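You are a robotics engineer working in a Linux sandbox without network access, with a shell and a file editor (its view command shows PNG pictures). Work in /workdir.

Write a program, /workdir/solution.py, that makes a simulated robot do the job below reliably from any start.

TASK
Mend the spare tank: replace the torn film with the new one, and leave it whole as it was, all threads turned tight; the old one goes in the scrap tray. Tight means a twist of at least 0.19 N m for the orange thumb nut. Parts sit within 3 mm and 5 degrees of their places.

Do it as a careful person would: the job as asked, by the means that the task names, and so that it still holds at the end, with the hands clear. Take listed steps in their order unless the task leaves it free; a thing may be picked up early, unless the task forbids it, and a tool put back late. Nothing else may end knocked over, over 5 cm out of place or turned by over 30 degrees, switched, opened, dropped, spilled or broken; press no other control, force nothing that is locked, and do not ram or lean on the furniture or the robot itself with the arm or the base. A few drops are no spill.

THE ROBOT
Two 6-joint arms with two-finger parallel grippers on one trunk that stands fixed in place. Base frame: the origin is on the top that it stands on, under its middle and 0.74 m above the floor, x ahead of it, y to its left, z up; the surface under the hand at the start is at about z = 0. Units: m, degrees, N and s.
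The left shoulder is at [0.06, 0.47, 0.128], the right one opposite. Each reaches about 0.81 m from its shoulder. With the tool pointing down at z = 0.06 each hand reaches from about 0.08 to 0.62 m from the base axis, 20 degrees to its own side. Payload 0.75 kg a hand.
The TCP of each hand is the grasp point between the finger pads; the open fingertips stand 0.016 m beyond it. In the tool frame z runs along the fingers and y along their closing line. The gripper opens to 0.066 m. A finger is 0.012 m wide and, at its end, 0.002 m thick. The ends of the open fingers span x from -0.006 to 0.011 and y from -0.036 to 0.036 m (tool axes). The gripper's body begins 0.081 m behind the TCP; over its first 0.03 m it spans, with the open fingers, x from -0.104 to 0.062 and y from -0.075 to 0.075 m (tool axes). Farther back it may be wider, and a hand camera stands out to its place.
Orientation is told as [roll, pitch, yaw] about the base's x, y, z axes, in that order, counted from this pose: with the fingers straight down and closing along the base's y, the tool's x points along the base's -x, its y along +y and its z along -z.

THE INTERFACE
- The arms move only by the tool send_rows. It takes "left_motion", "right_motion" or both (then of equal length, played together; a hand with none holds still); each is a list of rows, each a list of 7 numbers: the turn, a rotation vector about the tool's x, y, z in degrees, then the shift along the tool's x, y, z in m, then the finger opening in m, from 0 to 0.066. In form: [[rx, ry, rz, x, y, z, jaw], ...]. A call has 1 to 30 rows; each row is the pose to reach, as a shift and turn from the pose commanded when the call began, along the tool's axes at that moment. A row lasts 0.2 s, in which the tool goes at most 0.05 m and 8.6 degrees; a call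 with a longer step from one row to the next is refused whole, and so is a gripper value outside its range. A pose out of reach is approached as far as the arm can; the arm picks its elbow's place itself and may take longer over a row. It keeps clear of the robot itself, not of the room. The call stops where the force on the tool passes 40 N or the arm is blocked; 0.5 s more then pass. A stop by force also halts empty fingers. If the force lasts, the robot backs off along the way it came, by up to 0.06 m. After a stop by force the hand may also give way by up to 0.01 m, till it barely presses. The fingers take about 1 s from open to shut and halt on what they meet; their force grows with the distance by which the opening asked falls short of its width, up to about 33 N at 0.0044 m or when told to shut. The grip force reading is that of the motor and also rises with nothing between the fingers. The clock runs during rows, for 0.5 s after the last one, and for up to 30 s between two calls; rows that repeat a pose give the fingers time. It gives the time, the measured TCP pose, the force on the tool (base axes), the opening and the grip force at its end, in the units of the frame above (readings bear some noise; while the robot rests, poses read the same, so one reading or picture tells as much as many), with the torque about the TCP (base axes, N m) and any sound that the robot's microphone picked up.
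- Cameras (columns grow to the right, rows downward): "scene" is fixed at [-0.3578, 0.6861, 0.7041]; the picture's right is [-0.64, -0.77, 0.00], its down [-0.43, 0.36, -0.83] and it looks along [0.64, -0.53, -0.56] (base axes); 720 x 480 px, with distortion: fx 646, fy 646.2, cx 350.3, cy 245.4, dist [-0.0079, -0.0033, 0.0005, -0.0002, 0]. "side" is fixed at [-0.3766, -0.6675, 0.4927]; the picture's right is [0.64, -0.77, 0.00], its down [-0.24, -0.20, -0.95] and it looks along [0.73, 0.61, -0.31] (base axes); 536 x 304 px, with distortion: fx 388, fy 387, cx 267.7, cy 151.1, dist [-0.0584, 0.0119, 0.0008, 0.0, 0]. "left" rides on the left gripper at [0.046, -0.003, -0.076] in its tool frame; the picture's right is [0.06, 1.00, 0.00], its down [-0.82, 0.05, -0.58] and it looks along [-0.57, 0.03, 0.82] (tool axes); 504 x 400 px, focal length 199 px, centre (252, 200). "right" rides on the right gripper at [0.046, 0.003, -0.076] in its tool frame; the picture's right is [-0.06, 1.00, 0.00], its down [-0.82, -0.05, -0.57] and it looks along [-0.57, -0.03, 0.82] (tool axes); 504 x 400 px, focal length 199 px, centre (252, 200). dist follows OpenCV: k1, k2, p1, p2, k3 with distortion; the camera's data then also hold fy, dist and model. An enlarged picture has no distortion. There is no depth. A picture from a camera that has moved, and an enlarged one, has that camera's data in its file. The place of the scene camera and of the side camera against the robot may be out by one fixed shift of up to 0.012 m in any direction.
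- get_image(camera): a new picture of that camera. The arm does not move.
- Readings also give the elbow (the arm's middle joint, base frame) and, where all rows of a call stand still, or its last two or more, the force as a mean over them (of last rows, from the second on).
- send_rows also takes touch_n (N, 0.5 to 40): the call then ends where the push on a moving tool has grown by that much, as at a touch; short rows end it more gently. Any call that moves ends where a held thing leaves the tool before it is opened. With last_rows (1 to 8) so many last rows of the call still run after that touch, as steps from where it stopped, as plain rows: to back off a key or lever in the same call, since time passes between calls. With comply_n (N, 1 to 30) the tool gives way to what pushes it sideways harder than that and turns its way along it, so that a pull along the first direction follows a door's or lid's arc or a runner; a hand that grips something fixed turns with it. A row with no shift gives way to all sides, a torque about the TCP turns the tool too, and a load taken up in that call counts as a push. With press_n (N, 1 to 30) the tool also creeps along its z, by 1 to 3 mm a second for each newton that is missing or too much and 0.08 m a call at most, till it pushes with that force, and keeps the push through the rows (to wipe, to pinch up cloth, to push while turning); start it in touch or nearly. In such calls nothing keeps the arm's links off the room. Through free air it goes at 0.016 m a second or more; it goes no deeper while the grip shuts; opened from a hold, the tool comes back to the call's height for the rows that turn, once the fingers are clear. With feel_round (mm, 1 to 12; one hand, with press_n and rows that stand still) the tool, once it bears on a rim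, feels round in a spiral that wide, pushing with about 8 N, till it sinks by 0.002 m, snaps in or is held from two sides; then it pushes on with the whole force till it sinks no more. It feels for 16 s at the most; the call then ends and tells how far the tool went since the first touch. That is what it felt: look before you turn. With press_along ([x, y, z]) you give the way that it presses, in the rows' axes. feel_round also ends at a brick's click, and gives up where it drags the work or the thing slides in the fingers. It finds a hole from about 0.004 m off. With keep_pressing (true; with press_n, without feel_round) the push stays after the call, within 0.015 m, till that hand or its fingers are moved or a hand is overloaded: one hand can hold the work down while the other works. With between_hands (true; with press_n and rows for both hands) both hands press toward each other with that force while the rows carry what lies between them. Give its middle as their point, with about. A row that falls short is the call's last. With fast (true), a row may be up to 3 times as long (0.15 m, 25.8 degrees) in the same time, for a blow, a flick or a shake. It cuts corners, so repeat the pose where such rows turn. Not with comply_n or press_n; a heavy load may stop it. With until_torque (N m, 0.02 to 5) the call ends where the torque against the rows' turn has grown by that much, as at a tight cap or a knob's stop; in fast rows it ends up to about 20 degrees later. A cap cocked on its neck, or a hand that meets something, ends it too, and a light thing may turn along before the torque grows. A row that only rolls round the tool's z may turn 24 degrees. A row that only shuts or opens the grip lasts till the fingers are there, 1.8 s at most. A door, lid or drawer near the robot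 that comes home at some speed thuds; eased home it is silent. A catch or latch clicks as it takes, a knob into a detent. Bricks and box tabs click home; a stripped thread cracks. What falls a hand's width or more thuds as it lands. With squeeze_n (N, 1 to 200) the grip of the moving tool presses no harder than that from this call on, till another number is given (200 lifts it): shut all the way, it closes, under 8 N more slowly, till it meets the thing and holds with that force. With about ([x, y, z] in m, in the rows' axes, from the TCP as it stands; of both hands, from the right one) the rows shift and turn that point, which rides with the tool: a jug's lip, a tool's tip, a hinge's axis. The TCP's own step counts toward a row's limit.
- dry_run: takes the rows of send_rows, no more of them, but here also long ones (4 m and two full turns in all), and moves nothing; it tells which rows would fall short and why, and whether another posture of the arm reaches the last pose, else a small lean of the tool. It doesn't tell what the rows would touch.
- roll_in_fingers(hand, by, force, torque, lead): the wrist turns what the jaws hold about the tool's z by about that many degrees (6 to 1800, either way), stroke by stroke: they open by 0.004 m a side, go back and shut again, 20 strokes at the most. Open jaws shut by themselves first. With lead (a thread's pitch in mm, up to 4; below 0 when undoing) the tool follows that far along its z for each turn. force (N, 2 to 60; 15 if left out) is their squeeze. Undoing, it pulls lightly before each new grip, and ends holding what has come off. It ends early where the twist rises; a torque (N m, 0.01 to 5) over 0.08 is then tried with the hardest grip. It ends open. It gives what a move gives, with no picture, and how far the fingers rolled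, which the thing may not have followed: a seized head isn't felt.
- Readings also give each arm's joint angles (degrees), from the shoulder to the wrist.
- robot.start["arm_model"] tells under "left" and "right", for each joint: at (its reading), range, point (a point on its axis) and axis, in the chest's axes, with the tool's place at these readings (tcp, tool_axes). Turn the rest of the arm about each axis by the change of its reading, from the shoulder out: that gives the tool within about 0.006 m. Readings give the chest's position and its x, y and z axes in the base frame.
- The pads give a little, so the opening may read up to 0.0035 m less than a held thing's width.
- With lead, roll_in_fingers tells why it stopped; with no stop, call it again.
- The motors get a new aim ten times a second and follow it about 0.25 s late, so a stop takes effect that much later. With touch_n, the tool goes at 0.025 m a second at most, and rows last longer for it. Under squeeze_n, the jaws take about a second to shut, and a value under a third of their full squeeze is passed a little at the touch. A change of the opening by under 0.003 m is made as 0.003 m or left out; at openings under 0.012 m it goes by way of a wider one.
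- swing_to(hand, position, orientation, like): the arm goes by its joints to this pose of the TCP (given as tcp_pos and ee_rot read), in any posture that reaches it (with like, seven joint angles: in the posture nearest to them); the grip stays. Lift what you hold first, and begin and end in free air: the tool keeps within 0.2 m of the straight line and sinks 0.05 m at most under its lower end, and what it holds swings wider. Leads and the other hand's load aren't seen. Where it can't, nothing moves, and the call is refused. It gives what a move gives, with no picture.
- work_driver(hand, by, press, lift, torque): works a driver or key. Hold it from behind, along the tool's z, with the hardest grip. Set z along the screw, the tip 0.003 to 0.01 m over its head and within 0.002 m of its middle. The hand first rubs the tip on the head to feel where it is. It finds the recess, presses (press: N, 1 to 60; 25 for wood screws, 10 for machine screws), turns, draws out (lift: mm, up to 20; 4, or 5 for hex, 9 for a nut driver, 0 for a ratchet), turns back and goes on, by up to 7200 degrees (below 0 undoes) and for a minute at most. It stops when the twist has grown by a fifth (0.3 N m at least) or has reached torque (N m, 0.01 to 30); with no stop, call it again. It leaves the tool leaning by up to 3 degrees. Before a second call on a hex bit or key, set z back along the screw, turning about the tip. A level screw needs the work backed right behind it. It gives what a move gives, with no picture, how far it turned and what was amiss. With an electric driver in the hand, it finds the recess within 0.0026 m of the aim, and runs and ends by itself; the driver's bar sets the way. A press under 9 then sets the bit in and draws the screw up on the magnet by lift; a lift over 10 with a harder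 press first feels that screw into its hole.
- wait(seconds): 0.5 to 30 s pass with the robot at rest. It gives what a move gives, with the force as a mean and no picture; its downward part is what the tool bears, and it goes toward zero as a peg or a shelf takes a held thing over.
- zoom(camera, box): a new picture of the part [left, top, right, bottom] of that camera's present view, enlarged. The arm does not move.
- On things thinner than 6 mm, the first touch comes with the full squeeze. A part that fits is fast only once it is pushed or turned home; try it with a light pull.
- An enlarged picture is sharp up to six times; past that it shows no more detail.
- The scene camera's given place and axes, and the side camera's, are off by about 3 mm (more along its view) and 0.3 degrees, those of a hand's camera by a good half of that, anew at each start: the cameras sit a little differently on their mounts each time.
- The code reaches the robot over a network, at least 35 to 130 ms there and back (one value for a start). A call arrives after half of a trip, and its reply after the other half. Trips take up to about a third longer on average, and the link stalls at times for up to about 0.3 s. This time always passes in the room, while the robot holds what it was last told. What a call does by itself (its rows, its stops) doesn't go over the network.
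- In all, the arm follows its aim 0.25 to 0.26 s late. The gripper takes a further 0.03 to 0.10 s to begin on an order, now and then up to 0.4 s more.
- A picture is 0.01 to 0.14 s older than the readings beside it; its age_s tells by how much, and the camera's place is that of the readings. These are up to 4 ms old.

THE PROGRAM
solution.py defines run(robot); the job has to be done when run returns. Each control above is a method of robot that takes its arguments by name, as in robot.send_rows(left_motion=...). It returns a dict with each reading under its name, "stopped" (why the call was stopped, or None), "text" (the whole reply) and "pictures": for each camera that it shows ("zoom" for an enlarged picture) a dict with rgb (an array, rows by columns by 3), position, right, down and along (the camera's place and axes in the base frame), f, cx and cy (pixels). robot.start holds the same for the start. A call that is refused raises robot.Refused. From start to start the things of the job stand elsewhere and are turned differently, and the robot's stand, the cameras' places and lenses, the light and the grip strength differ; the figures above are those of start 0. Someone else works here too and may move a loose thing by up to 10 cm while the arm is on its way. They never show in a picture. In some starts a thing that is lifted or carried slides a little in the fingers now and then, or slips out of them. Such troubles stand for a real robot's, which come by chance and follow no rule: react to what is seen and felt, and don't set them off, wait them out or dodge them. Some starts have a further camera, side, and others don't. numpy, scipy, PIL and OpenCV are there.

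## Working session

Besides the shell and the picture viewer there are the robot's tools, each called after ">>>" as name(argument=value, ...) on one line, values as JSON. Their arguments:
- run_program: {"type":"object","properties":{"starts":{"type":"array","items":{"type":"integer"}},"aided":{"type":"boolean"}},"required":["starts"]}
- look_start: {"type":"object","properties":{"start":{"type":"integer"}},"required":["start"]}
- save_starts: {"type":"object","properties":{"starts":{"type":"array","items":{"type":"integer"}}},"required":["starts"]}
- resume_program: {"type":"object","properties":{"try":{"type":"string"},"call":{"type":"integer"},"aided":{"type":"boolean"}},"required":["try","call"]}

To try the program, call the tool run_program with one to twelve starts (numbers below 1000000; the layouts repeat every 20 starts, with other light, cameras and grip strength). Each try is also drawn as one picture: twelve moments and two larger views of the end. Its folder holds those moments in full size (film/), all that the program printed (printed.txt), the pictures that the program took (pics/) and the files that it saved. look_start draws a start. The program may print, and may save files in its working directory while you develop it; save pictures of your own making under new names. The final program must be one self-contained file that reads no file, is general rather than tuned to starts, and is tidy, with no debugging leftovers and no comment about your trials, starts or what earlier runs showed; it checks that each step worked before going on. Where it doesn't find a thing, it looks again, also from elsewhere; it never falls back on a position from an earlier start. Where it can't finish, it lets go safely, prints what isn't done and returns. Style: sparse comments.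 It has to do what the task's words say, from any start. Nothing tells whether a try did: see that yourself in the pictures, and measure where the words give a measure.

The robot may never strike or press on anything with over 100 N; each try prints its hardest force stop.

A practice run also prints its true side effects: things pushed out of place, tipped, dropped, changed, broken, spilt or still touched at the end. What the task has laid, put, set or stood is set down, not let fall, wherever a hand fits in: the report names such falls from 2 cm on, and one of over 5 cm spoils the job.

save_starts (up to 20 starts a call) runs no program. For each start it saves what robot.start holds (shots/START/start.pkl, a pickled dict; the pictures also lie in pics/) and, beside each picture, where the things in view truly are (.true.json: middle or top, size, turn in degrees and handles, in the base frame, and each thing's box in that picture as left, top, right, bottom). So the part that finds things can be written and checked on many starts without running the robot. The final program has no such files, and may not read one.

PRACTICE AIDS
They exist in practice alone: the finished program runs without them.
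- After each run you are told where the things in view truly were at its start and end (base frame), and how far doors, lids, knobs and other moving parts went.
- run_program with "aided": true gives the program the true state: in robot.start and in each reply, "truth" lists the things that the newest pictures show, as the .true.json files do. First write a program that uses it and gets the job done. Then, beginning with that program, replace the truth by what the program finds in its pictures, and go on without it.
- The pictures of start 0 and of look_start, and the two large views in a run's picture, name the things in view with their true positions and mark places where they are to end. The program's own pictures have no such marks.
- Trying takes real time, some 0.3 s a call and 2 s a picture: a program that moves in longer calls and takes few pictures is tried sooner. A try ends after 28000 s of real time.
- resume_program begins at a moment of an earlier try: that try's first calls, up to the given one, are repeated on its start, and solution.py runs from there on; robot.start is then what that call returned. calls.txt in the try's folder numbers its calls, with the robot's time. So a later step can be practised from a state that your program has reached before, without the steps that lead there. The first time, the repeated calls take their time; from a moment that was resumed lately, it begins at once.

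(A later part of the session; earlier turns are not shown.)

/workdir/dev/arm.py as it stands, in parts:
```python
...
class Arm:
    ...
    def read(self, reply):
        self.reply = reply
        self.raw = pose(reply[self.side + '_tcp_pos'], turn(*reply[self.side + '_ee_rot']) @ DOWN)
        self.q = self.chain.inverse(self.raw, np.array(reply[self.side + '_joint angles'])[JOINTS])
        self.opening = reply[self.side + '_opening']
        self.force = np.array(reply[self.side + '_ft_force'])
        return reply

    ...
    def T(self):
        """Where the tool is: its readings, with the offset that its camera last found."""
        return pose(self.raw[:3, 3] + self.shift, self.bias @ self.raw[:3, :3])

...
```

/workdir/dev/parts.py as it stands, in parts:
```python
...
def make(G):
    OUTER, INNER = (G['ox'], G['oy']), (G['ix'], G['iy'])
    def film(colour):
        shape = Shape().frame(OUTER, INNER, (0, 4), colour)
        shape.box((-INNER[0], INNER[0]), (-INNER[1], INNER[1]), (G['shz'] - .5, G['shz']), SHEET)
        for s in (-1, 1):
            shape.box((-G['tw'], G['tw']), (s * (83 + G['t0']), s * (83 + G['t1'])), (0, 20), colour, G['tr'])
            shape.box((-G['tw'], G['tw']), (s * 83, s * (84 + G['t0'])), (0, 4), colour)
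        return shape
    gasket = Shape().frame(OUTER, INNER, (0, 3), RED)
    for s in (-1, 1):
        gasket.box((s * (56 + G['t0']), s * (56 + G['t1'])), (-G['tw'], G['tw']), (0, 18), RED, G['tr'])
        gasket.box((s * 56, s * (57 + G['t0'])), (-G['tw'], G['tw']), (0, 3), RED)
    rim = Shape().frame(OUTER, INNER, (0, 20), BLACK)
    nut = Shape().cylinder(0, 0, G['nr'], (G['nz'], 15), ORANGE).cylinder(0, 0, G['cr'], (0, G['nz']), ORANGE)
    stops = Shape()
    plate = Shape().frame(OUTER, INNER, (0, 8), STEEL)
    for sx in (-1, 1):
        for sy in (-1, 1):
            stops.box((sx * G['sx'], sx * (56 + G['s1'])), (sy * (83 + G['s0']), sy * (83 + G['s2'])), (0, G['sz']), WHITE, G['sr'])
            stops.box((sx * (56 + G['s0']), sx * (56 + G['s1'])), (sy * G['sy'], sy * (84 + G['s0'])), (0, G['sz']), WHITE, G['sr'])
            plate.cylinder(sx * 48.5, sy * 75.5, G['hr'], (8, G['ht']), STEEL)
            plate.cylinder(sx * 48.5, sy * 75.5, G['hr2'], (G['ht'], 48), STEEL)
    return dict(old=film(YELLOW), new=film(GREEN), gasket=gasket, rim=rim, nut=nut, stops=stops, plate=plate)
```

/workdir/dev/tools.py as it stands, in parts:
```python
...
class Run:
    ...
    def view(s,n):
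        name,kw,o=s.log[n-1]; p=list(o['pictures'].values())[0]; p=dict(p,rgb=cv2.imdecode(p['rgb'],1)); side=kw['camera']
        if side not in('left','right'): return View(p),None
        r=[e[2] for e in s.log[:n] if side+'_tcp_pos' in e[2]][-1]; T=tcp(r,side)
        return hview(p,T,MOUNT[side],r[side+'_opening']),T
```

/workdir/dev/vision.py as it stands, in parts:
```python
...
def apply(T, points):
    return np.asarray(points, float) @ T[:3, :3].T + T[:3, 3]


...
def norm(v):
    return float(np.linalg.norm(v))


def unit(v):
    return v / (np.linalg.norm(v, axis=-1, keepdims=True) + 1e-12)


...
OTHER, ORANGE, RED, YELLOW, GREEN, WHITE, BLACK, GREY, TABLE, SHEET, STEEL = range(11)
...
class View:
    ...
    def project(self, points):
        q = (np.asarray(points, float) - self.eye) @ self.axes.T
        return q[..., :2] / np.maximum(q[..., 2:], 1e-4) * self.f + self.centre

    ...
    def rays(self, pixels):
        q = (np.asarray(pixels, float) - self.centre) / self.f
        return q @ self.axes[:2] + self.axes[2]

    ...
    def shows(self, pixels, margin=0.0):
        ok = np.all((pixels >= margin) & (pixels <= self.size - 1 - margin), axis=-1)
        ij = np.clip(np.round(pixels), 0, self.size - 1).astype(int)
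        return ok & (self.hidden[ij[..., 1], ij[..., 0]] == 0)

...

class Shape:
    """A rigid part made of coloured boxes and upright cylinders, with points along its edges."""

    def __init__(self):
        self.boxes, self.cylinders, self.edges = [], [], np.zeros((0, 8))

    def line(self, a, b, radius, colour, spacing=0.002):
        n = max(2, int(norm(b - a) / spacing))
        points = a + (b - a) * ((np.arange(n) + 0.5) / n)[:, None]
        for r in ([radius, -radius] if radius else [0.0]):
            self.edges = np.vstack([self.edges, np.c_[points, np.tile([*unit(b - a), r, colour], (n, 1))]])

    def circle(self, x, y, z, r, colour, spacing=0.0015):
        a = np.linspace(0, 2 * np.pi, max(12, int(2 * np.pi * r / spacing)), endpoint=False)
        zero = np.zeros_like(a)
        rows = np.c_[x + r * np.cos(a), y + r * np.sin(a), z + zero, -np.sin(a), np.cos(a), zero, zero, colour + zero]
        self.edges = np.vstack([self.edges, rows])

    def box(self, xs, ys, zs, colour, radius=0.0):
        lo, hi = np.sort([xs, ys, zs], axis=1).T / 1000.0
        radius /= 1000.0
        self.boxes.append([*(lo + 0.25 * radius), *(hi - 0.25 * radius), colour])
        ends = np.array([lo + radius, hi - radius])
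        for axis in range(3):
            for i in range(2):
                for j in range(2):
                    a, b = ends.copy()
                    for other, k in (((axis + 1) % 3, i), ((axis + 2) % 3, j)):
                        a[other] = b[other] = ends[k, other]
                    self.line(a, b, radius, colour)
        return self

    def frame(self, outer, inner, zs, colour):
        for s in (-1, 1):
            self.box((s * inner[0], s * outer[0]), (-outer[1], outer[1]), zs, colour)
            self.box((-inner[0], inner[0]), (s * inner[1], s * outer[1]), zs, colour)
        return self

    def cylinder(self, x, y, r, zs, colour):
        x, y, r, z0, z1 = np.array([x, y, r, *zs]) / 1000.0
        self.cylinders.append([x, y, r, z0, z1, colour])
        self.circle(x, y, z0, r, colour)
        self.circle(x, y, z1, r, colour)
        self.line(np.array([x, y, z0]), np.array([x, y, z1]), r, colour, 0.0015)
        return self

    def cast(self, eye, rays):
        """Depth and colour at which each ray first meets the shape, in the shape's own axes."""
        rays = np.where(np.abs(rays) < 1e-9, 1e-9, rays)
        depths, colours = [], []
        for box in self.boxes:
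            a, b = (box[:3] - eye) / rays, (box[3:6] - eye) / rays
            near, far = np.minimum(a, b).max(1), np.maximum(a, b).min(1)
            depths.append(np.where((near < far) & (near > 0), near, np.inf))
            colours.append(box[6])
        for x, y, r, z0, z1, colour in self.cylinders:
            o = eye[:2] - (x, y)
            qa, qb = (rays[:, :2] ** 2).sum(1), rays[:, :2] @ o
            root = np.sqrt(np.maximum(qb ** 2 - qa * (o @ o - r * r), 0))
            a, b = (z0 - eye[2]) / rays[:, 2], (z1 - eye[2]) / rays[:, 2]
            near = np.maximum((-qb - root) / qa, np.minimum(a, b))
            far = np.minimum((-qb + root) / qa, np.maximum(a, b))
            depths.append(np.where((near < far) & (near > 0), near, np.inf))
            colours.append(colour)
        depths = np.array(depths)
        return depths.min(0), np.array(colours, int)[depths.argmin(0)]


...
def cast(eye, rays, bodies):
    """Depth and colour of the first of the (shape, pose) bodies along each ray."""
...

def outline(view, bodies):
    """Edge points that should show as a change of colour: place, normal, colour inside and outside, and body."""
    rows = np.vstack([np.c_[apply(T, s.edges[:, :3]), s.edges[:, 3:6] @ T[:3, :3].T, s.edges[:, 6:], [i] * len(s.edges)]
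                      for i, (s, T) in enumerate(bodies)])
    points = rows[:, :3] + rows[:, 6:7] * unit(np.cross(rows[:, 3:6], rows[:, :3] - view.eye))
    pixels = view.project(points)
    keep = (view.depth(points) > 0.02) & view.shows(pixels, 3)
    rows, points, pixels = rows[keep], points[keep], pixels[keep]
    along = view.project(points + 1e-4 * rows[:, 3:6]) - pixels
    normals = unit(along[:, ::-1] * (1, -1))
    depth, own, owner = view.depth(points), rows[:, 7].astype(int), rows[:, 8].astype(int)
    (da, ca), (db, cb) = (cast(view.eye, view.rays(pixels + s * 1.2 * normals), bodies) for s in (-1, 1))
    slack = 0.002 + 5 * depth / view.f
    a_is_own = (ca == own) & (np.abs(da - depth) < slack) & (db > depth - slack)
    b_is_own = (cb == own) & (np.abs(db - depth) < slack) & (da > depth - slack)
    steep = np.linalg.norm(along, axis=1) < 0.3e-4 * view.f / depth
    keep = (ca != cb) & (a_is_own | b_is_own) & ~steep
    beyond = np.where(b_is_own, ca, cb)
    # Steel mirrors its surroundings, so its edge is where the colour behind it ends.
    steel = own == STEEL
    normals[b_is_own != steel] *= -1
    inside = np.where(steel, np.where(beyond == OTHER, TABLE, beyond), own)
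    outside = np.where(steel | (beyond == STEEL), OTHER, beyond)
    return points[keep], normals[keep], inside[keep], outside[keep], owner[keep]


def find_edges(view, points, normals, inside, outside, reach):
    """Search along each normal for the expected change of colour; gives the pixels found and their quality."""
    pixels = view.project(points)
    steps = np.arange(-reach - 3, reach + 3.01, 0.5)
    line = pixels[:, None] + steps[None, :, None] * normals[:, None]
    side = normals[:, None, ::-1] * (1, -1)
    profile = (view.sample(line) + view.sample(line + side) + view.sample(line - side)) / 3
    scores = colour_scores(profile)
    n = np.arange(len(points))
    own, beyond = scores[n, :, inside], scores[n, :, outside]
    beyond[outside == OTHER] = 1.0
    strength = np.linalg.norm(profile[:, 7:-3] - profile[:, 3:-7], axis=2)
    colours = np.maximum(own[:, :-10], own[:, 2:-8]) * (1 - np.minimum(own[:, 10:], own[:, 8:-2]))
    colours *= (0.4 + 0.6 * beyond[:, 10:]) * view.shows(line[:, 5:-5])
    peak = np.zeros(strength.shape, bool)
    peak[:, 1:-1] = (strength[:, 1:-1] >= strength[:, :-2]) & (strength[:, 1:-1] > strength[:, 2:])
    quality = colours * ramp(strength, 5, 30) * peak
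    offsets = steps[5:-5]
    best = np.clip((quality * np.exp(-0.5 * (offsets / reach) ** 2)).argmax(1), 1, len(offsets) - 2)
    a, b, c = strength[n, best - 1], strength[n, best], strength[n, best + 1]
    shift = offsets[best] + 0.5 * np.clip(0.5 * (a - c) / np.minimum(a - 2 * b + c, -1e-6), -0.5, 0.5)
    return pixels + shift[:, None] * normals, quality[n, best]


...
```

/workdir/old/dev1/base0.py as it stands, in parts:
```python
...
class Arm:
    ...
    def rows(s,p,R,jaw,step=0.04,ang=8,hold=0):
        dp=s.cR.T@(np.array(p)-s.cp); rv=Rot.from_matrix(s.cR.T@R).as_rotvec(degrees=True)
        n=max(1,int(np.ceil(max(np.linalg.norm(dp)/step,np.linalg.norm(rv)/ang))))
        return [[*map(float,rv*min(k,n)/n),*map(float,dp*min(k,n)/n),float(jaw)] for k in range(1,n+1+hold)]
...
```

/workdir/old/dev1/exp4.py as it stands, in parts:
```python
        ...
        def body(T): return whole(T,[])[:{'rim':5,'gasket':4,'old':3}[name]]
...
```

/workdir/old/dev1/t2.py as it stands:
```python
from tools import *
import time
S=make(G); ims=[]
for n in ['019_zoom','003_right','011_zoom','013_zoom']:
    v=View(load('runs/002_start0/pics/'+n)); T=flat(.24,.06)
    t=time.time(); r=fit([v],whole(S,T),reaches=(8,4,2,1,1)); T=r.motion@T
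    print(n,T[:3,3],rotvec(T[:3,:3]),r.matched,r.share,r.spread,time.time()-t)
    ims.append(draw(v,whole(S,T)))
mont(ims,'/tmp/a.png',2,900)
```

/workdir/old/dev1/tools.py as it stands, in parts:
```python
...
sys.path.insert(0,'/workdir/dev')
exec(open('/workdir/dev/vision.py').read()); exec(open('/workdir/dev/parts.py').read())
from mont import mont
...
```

```bash
cd /workdir; python3 - <<'E'
s=open('dev/vision.py').read()
s=s.replace("""    (da, ca), (db, cb) = (cast(view.eye, view.rays(pixels + s * 1.2 * normals), bodies) for s in (-1, 1))
    slack = 0.002 + 5 * depth / view.f
""","""    probe = (1.2 + 0.3 * np.abs(rows[:, 6]) * view.f / depth * (np.abs(rows[:, 6]) < 0.0021))[:, None] * normals
    (da, ca), (db, cb) = (cast(view.eye, view.rays(pixels + s * probe), bodies) for s in (-1, 1))
    slack = 0.003 + 5 * depth / view.f
""")
open('dev/vision.py','w').write(s)
E
python3 dev/t2.py "dict(s0=.5,s1=16.5,s2=16.5,sx=28,sy=50,sr=1.5,hr=3)";python3 dev/t2.py "dict(s0=.5,s1=16.5,s2=16.5,sx=28,sy=50,sr=1.0,hr=3)"
```

```text
[155] [170  59  59  59 206] [221  91 186 164 360] ['(0.4 0.1 -0.0 | 0.00 0.00 0.04)'] (array([-1.313,  0.351, -2.767]), array([-4.488, -0.178, -1.413]))
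[161] [123  56 109  71 202] [175  71 176 122 339] ['(0.5 -0.0 -0.0 | 0.00 0.00 -0.05)'] (array([-0.864,  0.697, -2.668]), array([-3.769, -0.461, -1.325]))
[191] [ 86  42 259 416] [134  86 339 475] ['(0.0 -0.1 0.0 | -0.00 0.00 0.02)'] (array([-0.604,  1.201, -2.764]), array([-3.462, -1.996, -0.292]))
[195] [ 65  38 197 341] [103  72 242 410] ['(0.1 -0.2 0.0 | -0.00 0.00 0.11)'] (array([-0.632,  1.   , -2.694]), array([-3.433, -1.962, -0.198]))
[219] [121  62 878] [188  98 922] ['(0.3 0.7 -0.0 | -0.00 0.00 0.13)'] (array([-1.034,  0.464, -2.815]), array([-1.987, -2.024, -0.951]))
[223] [ 78  44 516] [137  81 536] ['(-0.2 0.3 -0.0 | -0.00 -0.00 -0.01)'] (array([-0.895, -0.871, -2.429]), array([-2.981, -2.939, -1.588]))
[246] [311 422] [548 718] ['(-0.0 0.9 -0.0 | 0.00 -0.00 -0.10)'] (array([-0.996,  0.669, -2.906]), array([-2.523, -1.231, -0.753]))
[248, 249] [250 334] [499 669] ['(-0.6 1.1 -0.0 | 0.00 0.00 0.12)'] (array([-0.804,  0.324, -2.48 ]), array([-3.086, -0.895, -0.366]))
[251] [118 322] [208 616] ['(-0.9 1.3 -0.0 | 0.00 0.00 0.00)'] None
[252] [ 19 108] [ 68 140] ['(-0.5 0.0 -0.0 | -0.00 -0.00 0.25)'] None
('endx', 'bottom') 58 [0.148 0.349 0.625]
('endx', 'top') 65 [-0.036  0.102  0.197]
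('endy', 'bottom') 32 [0.981 1.111 1.477]
('endy', 'top') 80 [-0.033  0.126  0.26 ]
('outx', 'bottom') 113 [0.054 0.345 0.608]
('outx', 'top') 221 [-0.071 -0.009  0.153]
('outy', 'bottom') 172 [-0.22   0.006  0.673]
('outy', 'top') 192 [-0.382 -0.054  0.034]
[155] [163  64  57  59 205] [230  90 187 164 360] ['(0.4 0.1 -0.0 | -0.00 0.00 -0.07)'] (array([-1.019,  0.702, -2.898]), array([-4.063, -0.296, -0.664]))
[161] [100  57 102  68 204] [144  72 176 123 339] ['(0.5 -0.1 -0.0 | 0.00 0.00 -0.06)'] (array([-0.74 ,  0.807, -2.698]), array([-3.722, -0.504, -1.042]))
[191] [ 90  41 263 417] [139  85 337 475] ['(0.0 -0.0 0.0 | -0.00 0.00 0.01)'] (array([-0.55 ,  1.152, -2.771]), array([-3.534, -2.033, -0.389]))
[195] [ 52  38 198 338] [ 91  72 242 410] ['(0.0 -0.2 0.0 | -0.00 0.00 0.09)'] (array([-0.625,  0.987, -2.706]), array([-3.455, -1.934, -0.221]))
[219] [151  63 882] [212  99 925] ['(0.1 0.5 -0.0 | -0.00 0.00 0.20)'] (array([-1.142,  0.557, -2.534]), array([-2.443, -2.278, -1.242]))
[223] [ 66  43 516] [124  81 537] ['(-0.2 0.3 -0.0 | -0.00 -0.00 0.02)'] (array([-0.888, -0.873, -2.386]), array([-3.038, -2.901, -1.574]))
[246] [339 419] [516 705] ['(-0.1 0.9 0.0 | 0.00 0.00 -0.07)'] (array([-0.959,  0.616, -2.913]), array([-2.634, -1.28 , -0.386]))
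[248, 249] [275 336] [487 670] ['(-0.7 1.0 -0.0 | 0.00 -0.00 0.08)'] (array([-0.767,  0.315, -2.522]), array([-3.151, -0.938, -0.182]))
[251] [125 324] [217 619] ['(-0.9 1.0 -0.0 | 0.00 0.00 -0.02)'] None
[252] [ 28 108] [ 71 139] ['(-0.8 0.2 -0.0 | -0.00 -0.00 0.10)'] None
('endx', 'bottom') 48 [-0.084  0.513  0.748]
('endx', 'top') 55 [-0.064 -0.023  0.144]
('endy', 'bottom') 21 [0.805 1.12  1.481]
('endy', 'top') 68 [-0.078  0.016  0.542]
('outx', 'bottom') 119 [-0.006  0.454  0.79 ]
('outx', 'top') 228 [-0.068 -0.016  0.031]
('outy', 'bottom') 145 [-0.675 -0.138  0.81 ]
('outy', 'top') 194 [-0.31  -0.037  0.041]
```

View /tmp/m.png

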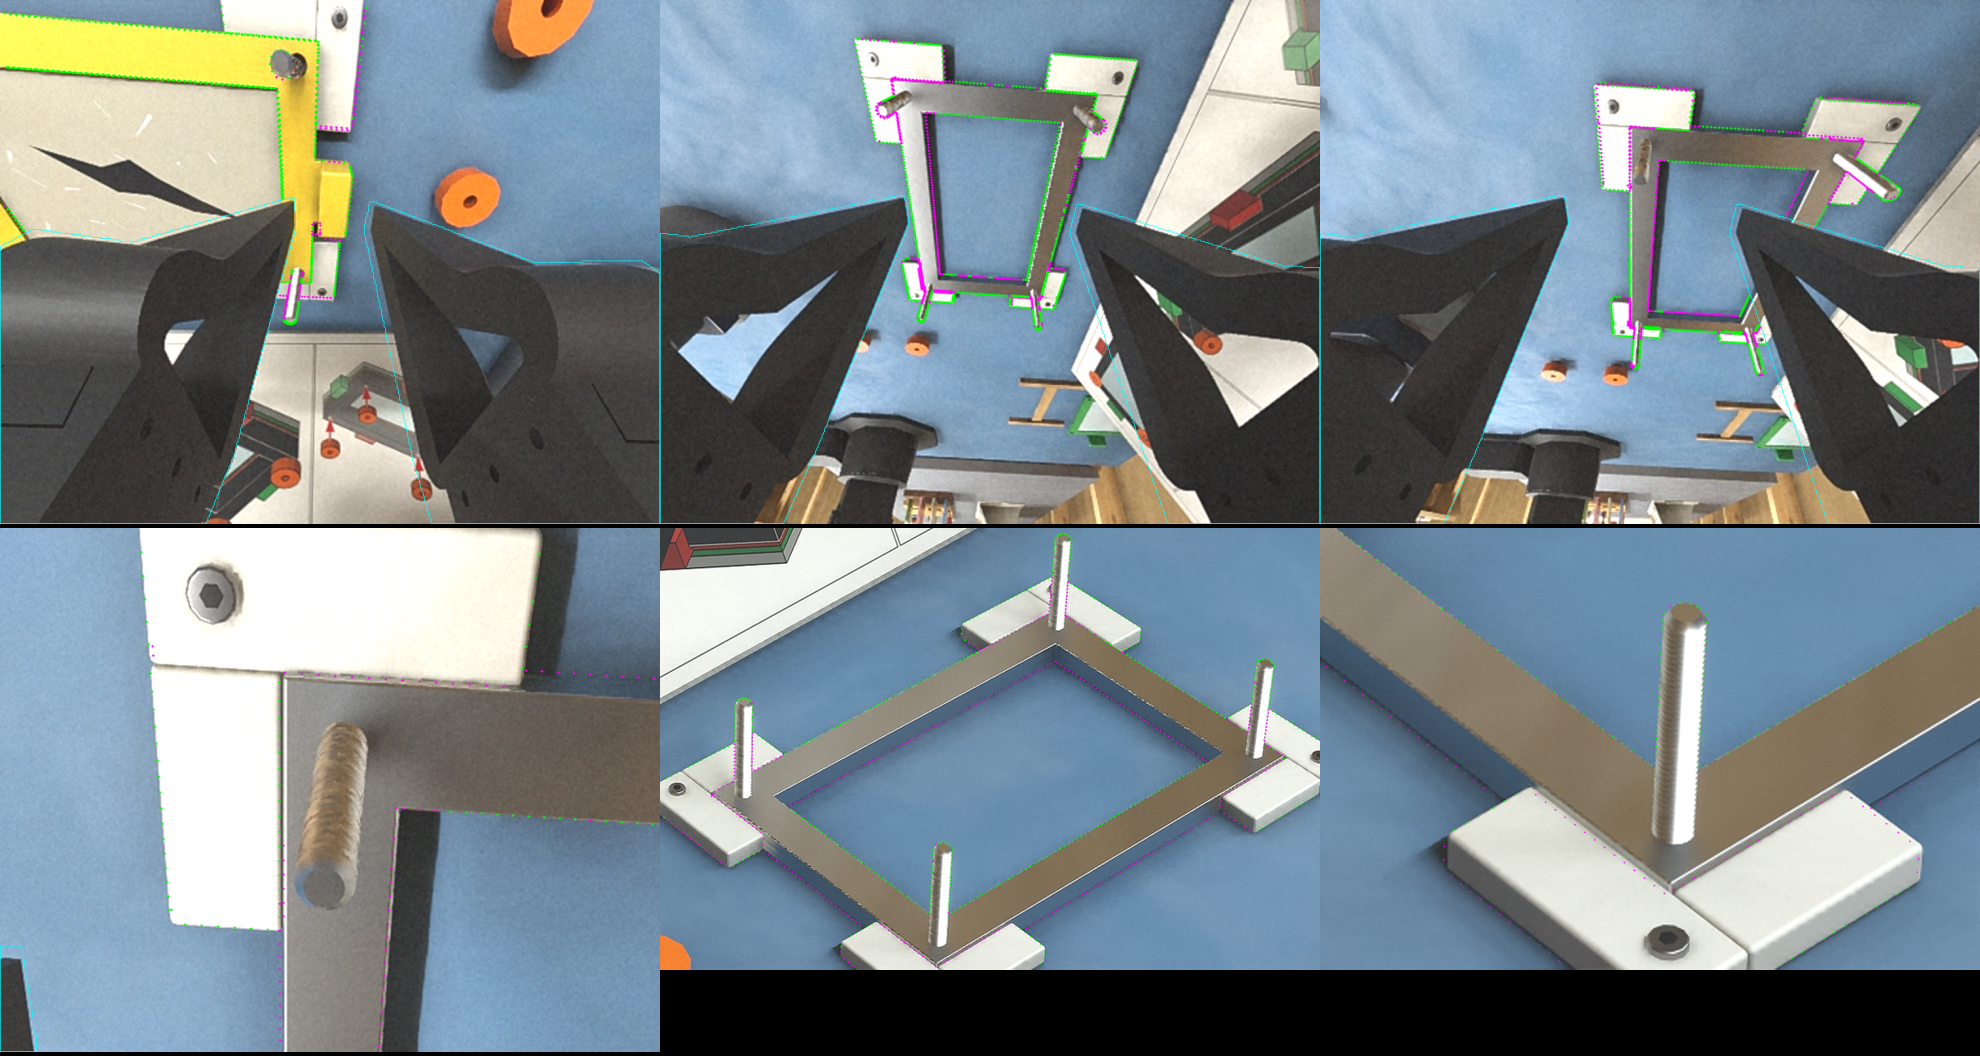

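```bash
cd /workdir; python3 - <<'E'
s=open('dev/vision.py').read()
a=s.index("class Shape:"); b=s.index("    def cast(self, eye, rays)")
s=s[:a]+'''class Shape:
    """A rigid part made of coloured boxes and upright cylinders (sizes in mm), with points along its edges.

    An edge point holds its place, its direction, the way to the axis of its rounding, a radius and a colour.
    """

    def __init__(self):
        self.boxes, self.cylinders, self.edges = [], [], np.zeros((0, 11))

    def line(self, a, b, colour, inset=(0, 0, 0), radius=0.0, spacing=0.002):
        n = max(2, int(norm(b - a) / spacing))
        points = a + (b - a) * ((np.arange(n) + 0.5) / n)[:, None]
        self.edges = np.vstack([self.edges, np.c_[points, np.tile([*unit(b - a), *inset, radius, colour], (n, 1))]])

    def box(self, xs, ys, zs, colour, rounding=0.0, spacing=0.002):
        ends = np.sort([xs, ys, zs], axis=1).T / 1000.0
        self.boxes.append([*ends.ravel(), colour])
        for axis, i, j in np.ndindex(3, 2, 2):
            (a, b), inset = ends.copy(), np.zeros(3)
            for other, k in (((axis + 1) % 3, i), ((axis + 2) % 3, j)):
                a[other] = b[other] = ends[k, other]
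                inset[other] = (1 - 2 * k) * rounding / 1000
            self.line(a, b, colour, inset, spacing=spacing)
        return self

    def frame(self, outer, inner, zs, colour):
        for s in (-1, 1):
            self.box((s * inner[0], s * outer[0]), (-outer[1], outer[1]), zs, colour)
            self.box((-inner[0], inner[0]), (s * inner[1], s * outer[1]), zs, colour)
        return self

    def cylinder(self, x, y, r, zs, colour):
        x, y, r, z0, z1 = np.array([x, y, r, *zs]) / 1000.0
        self.cylinders.append([x, y, r, z0, z1, colour])
        a = np.linspace(0, 2 * np.pi, max(24, int(4000 * r)), endpoint=False)
        for z, side in ((z0, -1), (z1, 1)):
            rows = np.broadcast_arrays(x + r * np.cos(a), y + r * np.sin(a), z, -np.sin(a), np.cos(a), *[0] * 5, colour)
            self.edges = np.vstack([self.edges, np.transpose(rows)])
            self.line(np.array([x, y, z0]), np.array([x, y, z1]), colour, radius=side * r, spacing=0.0015)
        return self

'''+s[b:]
a=s.index("def outline("); b=s.index("def find_edges")
s=s[:a]+'''def outline(view, bodies):
    """Edge points that should show as a change of colour: place, normal, colour inside and outside, and body."""
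    rows = np.vstack([np.c_[apply(T, s.edges[:, :3]), s.edges[:, 3:6] @ T[:3, :3].T, s.edges[:, 6:9] @ T[:3, :3].T,
                            s.edges[:, 9:], [i] * len(s.edges)] for i, (s, T) in enumerate(bodies)])
    rows = rows[(view.depth(rows[:, :3]) > 0.02) & view.shows(view.project(rows[:, :3]), 3)]
    inset, own, owner = rows[:, 6:9], rows[:, 10].astype(int), rows[:, 11].astype(int)
    across = unit(np.cross(rows[:, 3:6], rows[:, :3] - view.eye))
    points = rows[:, :3] + rows[:, 9:10] * across
    pixels, depth = view.project(points), view.depth(points)
    along = view.project(points + 1e-4 * rows[:, 3:6]) - pixels
    normals = unit(along[:, ::-1] * (1, -1))
    (da, ca), (db, cb) = (cast(view.eye, view.rays(pixels + s * 0.1 * normals), bodies) for s in (-1, 1))
    slack = 0.001 + depth / view.f
    a_is_own = (ca == own) & (np.abs(da - depth) < slack) & (db > depth - slack)
    b_is_own = (cb == own) & (np.abs(db - depth) < slack) & (da > depth - slack)
    keep = (ca != cb) & (a_is_own | b_is_own) & (np.linalg.norm(along, axis=1) > 0.3e-4 * view.f / depth)
    for s, colour in ((-1, ca), (1, cb)):
        keep[keep] = cast(view.eye, view.rays((pixels + s * 1.5 * normals)[keep]), bodies)[1] == colour[keep]
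    points += inset - across * (np.sign((across * inset).sum(1)) * np.abs(inset).max(1, initial=0))[:, None]
    beyond = np.where(b_is_own, ca, cb)
    # Steel mirrors its surroundings, so its edge is where the colour behind it ends.
    steel = own == STEEL
    normals[b_is_own != steel] *= -1
    inside = np.where(steel, np.where(beyond == OTHER, TABLE, beyond), own)
    outside = np.where(steel | (beyond == STEEL), OTHER, beyond)
    return points[keep], normals[keep], inside[keep], outside[keep], owner[keep]


'''+s[b:]
s=s.replace("np.abs(inset).max(1, initial=0))[:, None]","np.linalg.norm(inset, axis=1) / 2 ** 0.5)[:, None]")
open('dev/vision.py','w').write(s)
s=open('dev/parts.py').read()
s=s.replace("frame(OUTER, INNER, (0, 8), STEEL)","frame(OUTER, INNER, (7.99, 8), STEEL)")
open('dev/parts.py','w').write(s)
E
python3 dev/t2.py "dict(s0=.5,s1=16.5,s2=16.5,sx=28,sy=50,sr=1.5,hr=3)";python3 dev/t2.py "dict(s0=.5,s1=16.5,s2=16.5,sx=28,sy=50,sr=1.0,hr=3)"
```

```text
[155] [130  66  45  64 195] [136  91  74 121 345] ['(0.5 0.1 -0.0 | 0.00 -0.00 -0.12)'] (array([-1.068,  0.816, -2.932]), array([-3.992, -0.227, -0.52 ]))
[161] [ 98  56  70  57 195] [106  68  97  89 328] ['(0.6 -0.0 -0.0 | 0.00 -0.00 -0.10)'] (array([-0.85 ,  0.846, -2.703]), array([-3.662, -0.417, -1.069]))
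[191] [ 62  35   0 176] [103  61   0 182] ['(0.1 0.0 -0.0 | -0.00 0.00 0.05)'] (array([-0.597,  1.223, -2.78 ]), array([-3.461, -1.67 , -0.037]))
[195] [ 37  37  69 251] [ 77  62 105 254] ['(0.1 0.0 -0.0 | 0.00 0.00 0.05)'] (array([-0.707,  0.991, -3.107]), array([-2.948, -1.182, -0.173]))
[219] [ 72  53 284] [109  81 342] ['(-0.0 0.5 -0.0 | -0.00 0.00 0.19)'] (array([-0.7  ,  0.792, -2.627]), array([-2.526, -2.567,  0.316]))
[223] [ 43  45 176] [ 74  81 184] ['(-0.1 0.0 -0.0 | 0.00 -0.00 0.21)'] (array([-0.882,  0.423, -2.23 ]), array([-2.841, -2.983, -0.467]))
[246] [218 717] [ 263 1144] ['(-0.7 0.9 -0.0 | 0.00 0.00 0.24)'] (array([-1.048,  0.742, -2.932]), array([-2.358, -1.05 , -0.091]))
[248, 249] [213 663] [ 271 1160] ['(-0.8 1.2 -0.0 | 0.00 0.00 0.04)'] (array([-0.874,  0.183, -2.472]), array([-3.258, -0.582, -0.174]))
[251] [139 886] [ 177 1134] ['(-0.9 1.3 -0.0 | 0.01 0.00 0.05)'] None
[252] [ 15 246] [ 77 309] ['(-0.3 -0.0 -0.0 | -0.00 -0.00 0.08)'] None
('endx', 'bottom') 28 [-0.639  0.057  0.14 ]
('endx', 'top') 53 [-0.006  0.068  0.173]
('endy', 'bottom') 11 [0.741 0.829 1.113]
('endy', 'top') 58 [-0.043  0.003  0.225]
('outx', 'bottom') 28 [0.007 0.213 0.228]
('outx', 'top') 242 [0.01  0.142 0.243]
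('outy', 'bottom') 61 [-0.44  -0.018  0.055]
('outy', 'top') 142 [-0.362 -0.017  0.049]
[155] [132  69  44  63 195] [136  92  71 153 346] ['(0.5 0.0 -0.0 | 0.00 0.00 -0.12)'] (array([-0.962,  0.833, -2.928]), array([-3.972, -0.35 , -0.374]))
[161] [ 99  56  73  64 196] [108  67  97  98 329] ['(0.6 -0.1 -0.0 | 0.00 -0.00 -0.09)'] (array([-0.749,  0.86 , -2.704]), array([-3.682, -0.489, -0.911]))
[191] [ 93  38   0 225] [104  65  41 232] ['(0.3 0.3 -0.0 | 0.00 0.00 -0.06)'] (array([-0.557,  1.278, -2.759]), array([-3.418, -1.072,  0.022]))
[195] [ 59  37  50 250] [ 77  62 104 253] ['(0.2 0.3 -0.0 | 0.00 -0.00 0.00)'] (array([-0.696,  1.009, -3.122]), array([-2.93 , -0.773, -0.13 ]))
[219] [ 93  52 295] [111  82 346] ['(-0.1 0.5 -0.0 | -0.00 0.00 0.20)'] (array([-0.713,  0.88 , -2.621]), array([-2.459, -2.494,  0.254]))
[223] [ 51  44 173] [ 74  81 181] ['(-0.0 0.0 -0.0 | -0.00 0.00 0.22)'] (array([-0.903,  0.548, -2.221]), array([-2.744, -2.947, -0.467]))
[246] [177 717] [ 224 1144] ['(-0.7 0.8 -0.0 | 0.00 0.00 0.20)'] (array([-0.936,  0.617, -2.907]), array([-2.655, -1.297,  0.182]))
[248, 249] [225 660] [ 269 1159] ['(-0.9 0.9 -0.0 | -0.00 0.00 0.02)'] (array([-0.879,  0.188, -2.49 ]), array([-3.33 , -0.82 , -0.176]))
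[251] [142 860] [ 180 1085] ['(-0.9 1.0 -0.0 | 0.01 0.01 -0.00)'] None
[252] [ 32 244] [ 78 309] ['(-0.7 0.9 -0.0 | -0.00 -0.00 0.02)'] None
('endx', 'bottom') 28 [-0.673 -0.11  -0.068]
('endx', 'top') 54 [-0.098 -0.044  0.046]
('endy', 'bottom') 11 [0.091 0.202 0.284]
('endy', 'top') 57 [-0.049  0.028  0.12 ]
('outx', 'bottom') 28 [0.011 0.02  0.026]
('outx', 'top') 244 [-0.007  0.045  0.134]
('outy', 'bottom') 33 [-0.902 -0.688  0.624]
('outy', 'top') 143 [-0.349 -0.017  0.042]
```

```bash
cd /workdir; ls; ls dev old old/dev1; wc -l dev/*.py; cat dev/build.sh
```

```text
__pycache__
dev
old
pics
runs
shots
solution.py
start0
tab.py
dev:
arm.py
build.sh
debug.py
hand.py
mont.py
parts.py
t1.py
t2.py
t9.py
tools.py
vision.py

old:
dev1

old/dev1:
arm.py
base0.py
build.sh
common.py
debug.py
exp1.py
exp2.py
exp3.py
exp4.py
exp5.py
hand.py
kin.py
mont.py
parts.py
t1.py
t10.py
t11.py
t12.py
t2.py
t3.py
t4.py
t5.py
t6.py
t7.py
t8.py
t9.py
tools.py
vision.py
  190 dev/arm.py
   86 dev/debug.py
   36 dev/hand.py
   14 dev/mont.py
   32 dev/parts.py
   33 dev/t1.py
   27 dev/t2.py
   25 dev/t9.py
   41 dev/tools.py
  420 dev/vision.py
  904 total
#!/bin/bash
# [RESUME="'dir',n"] build.sh main.py : dev build with hooks
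cd /workdir/dev; cat vision.py parts.py hand.py arm.py "$@" debug.py > ../solution.py; echo "RESUME = ($RESUME)" >> ../solution.py; python3 -m py_compile ../solution.py
```

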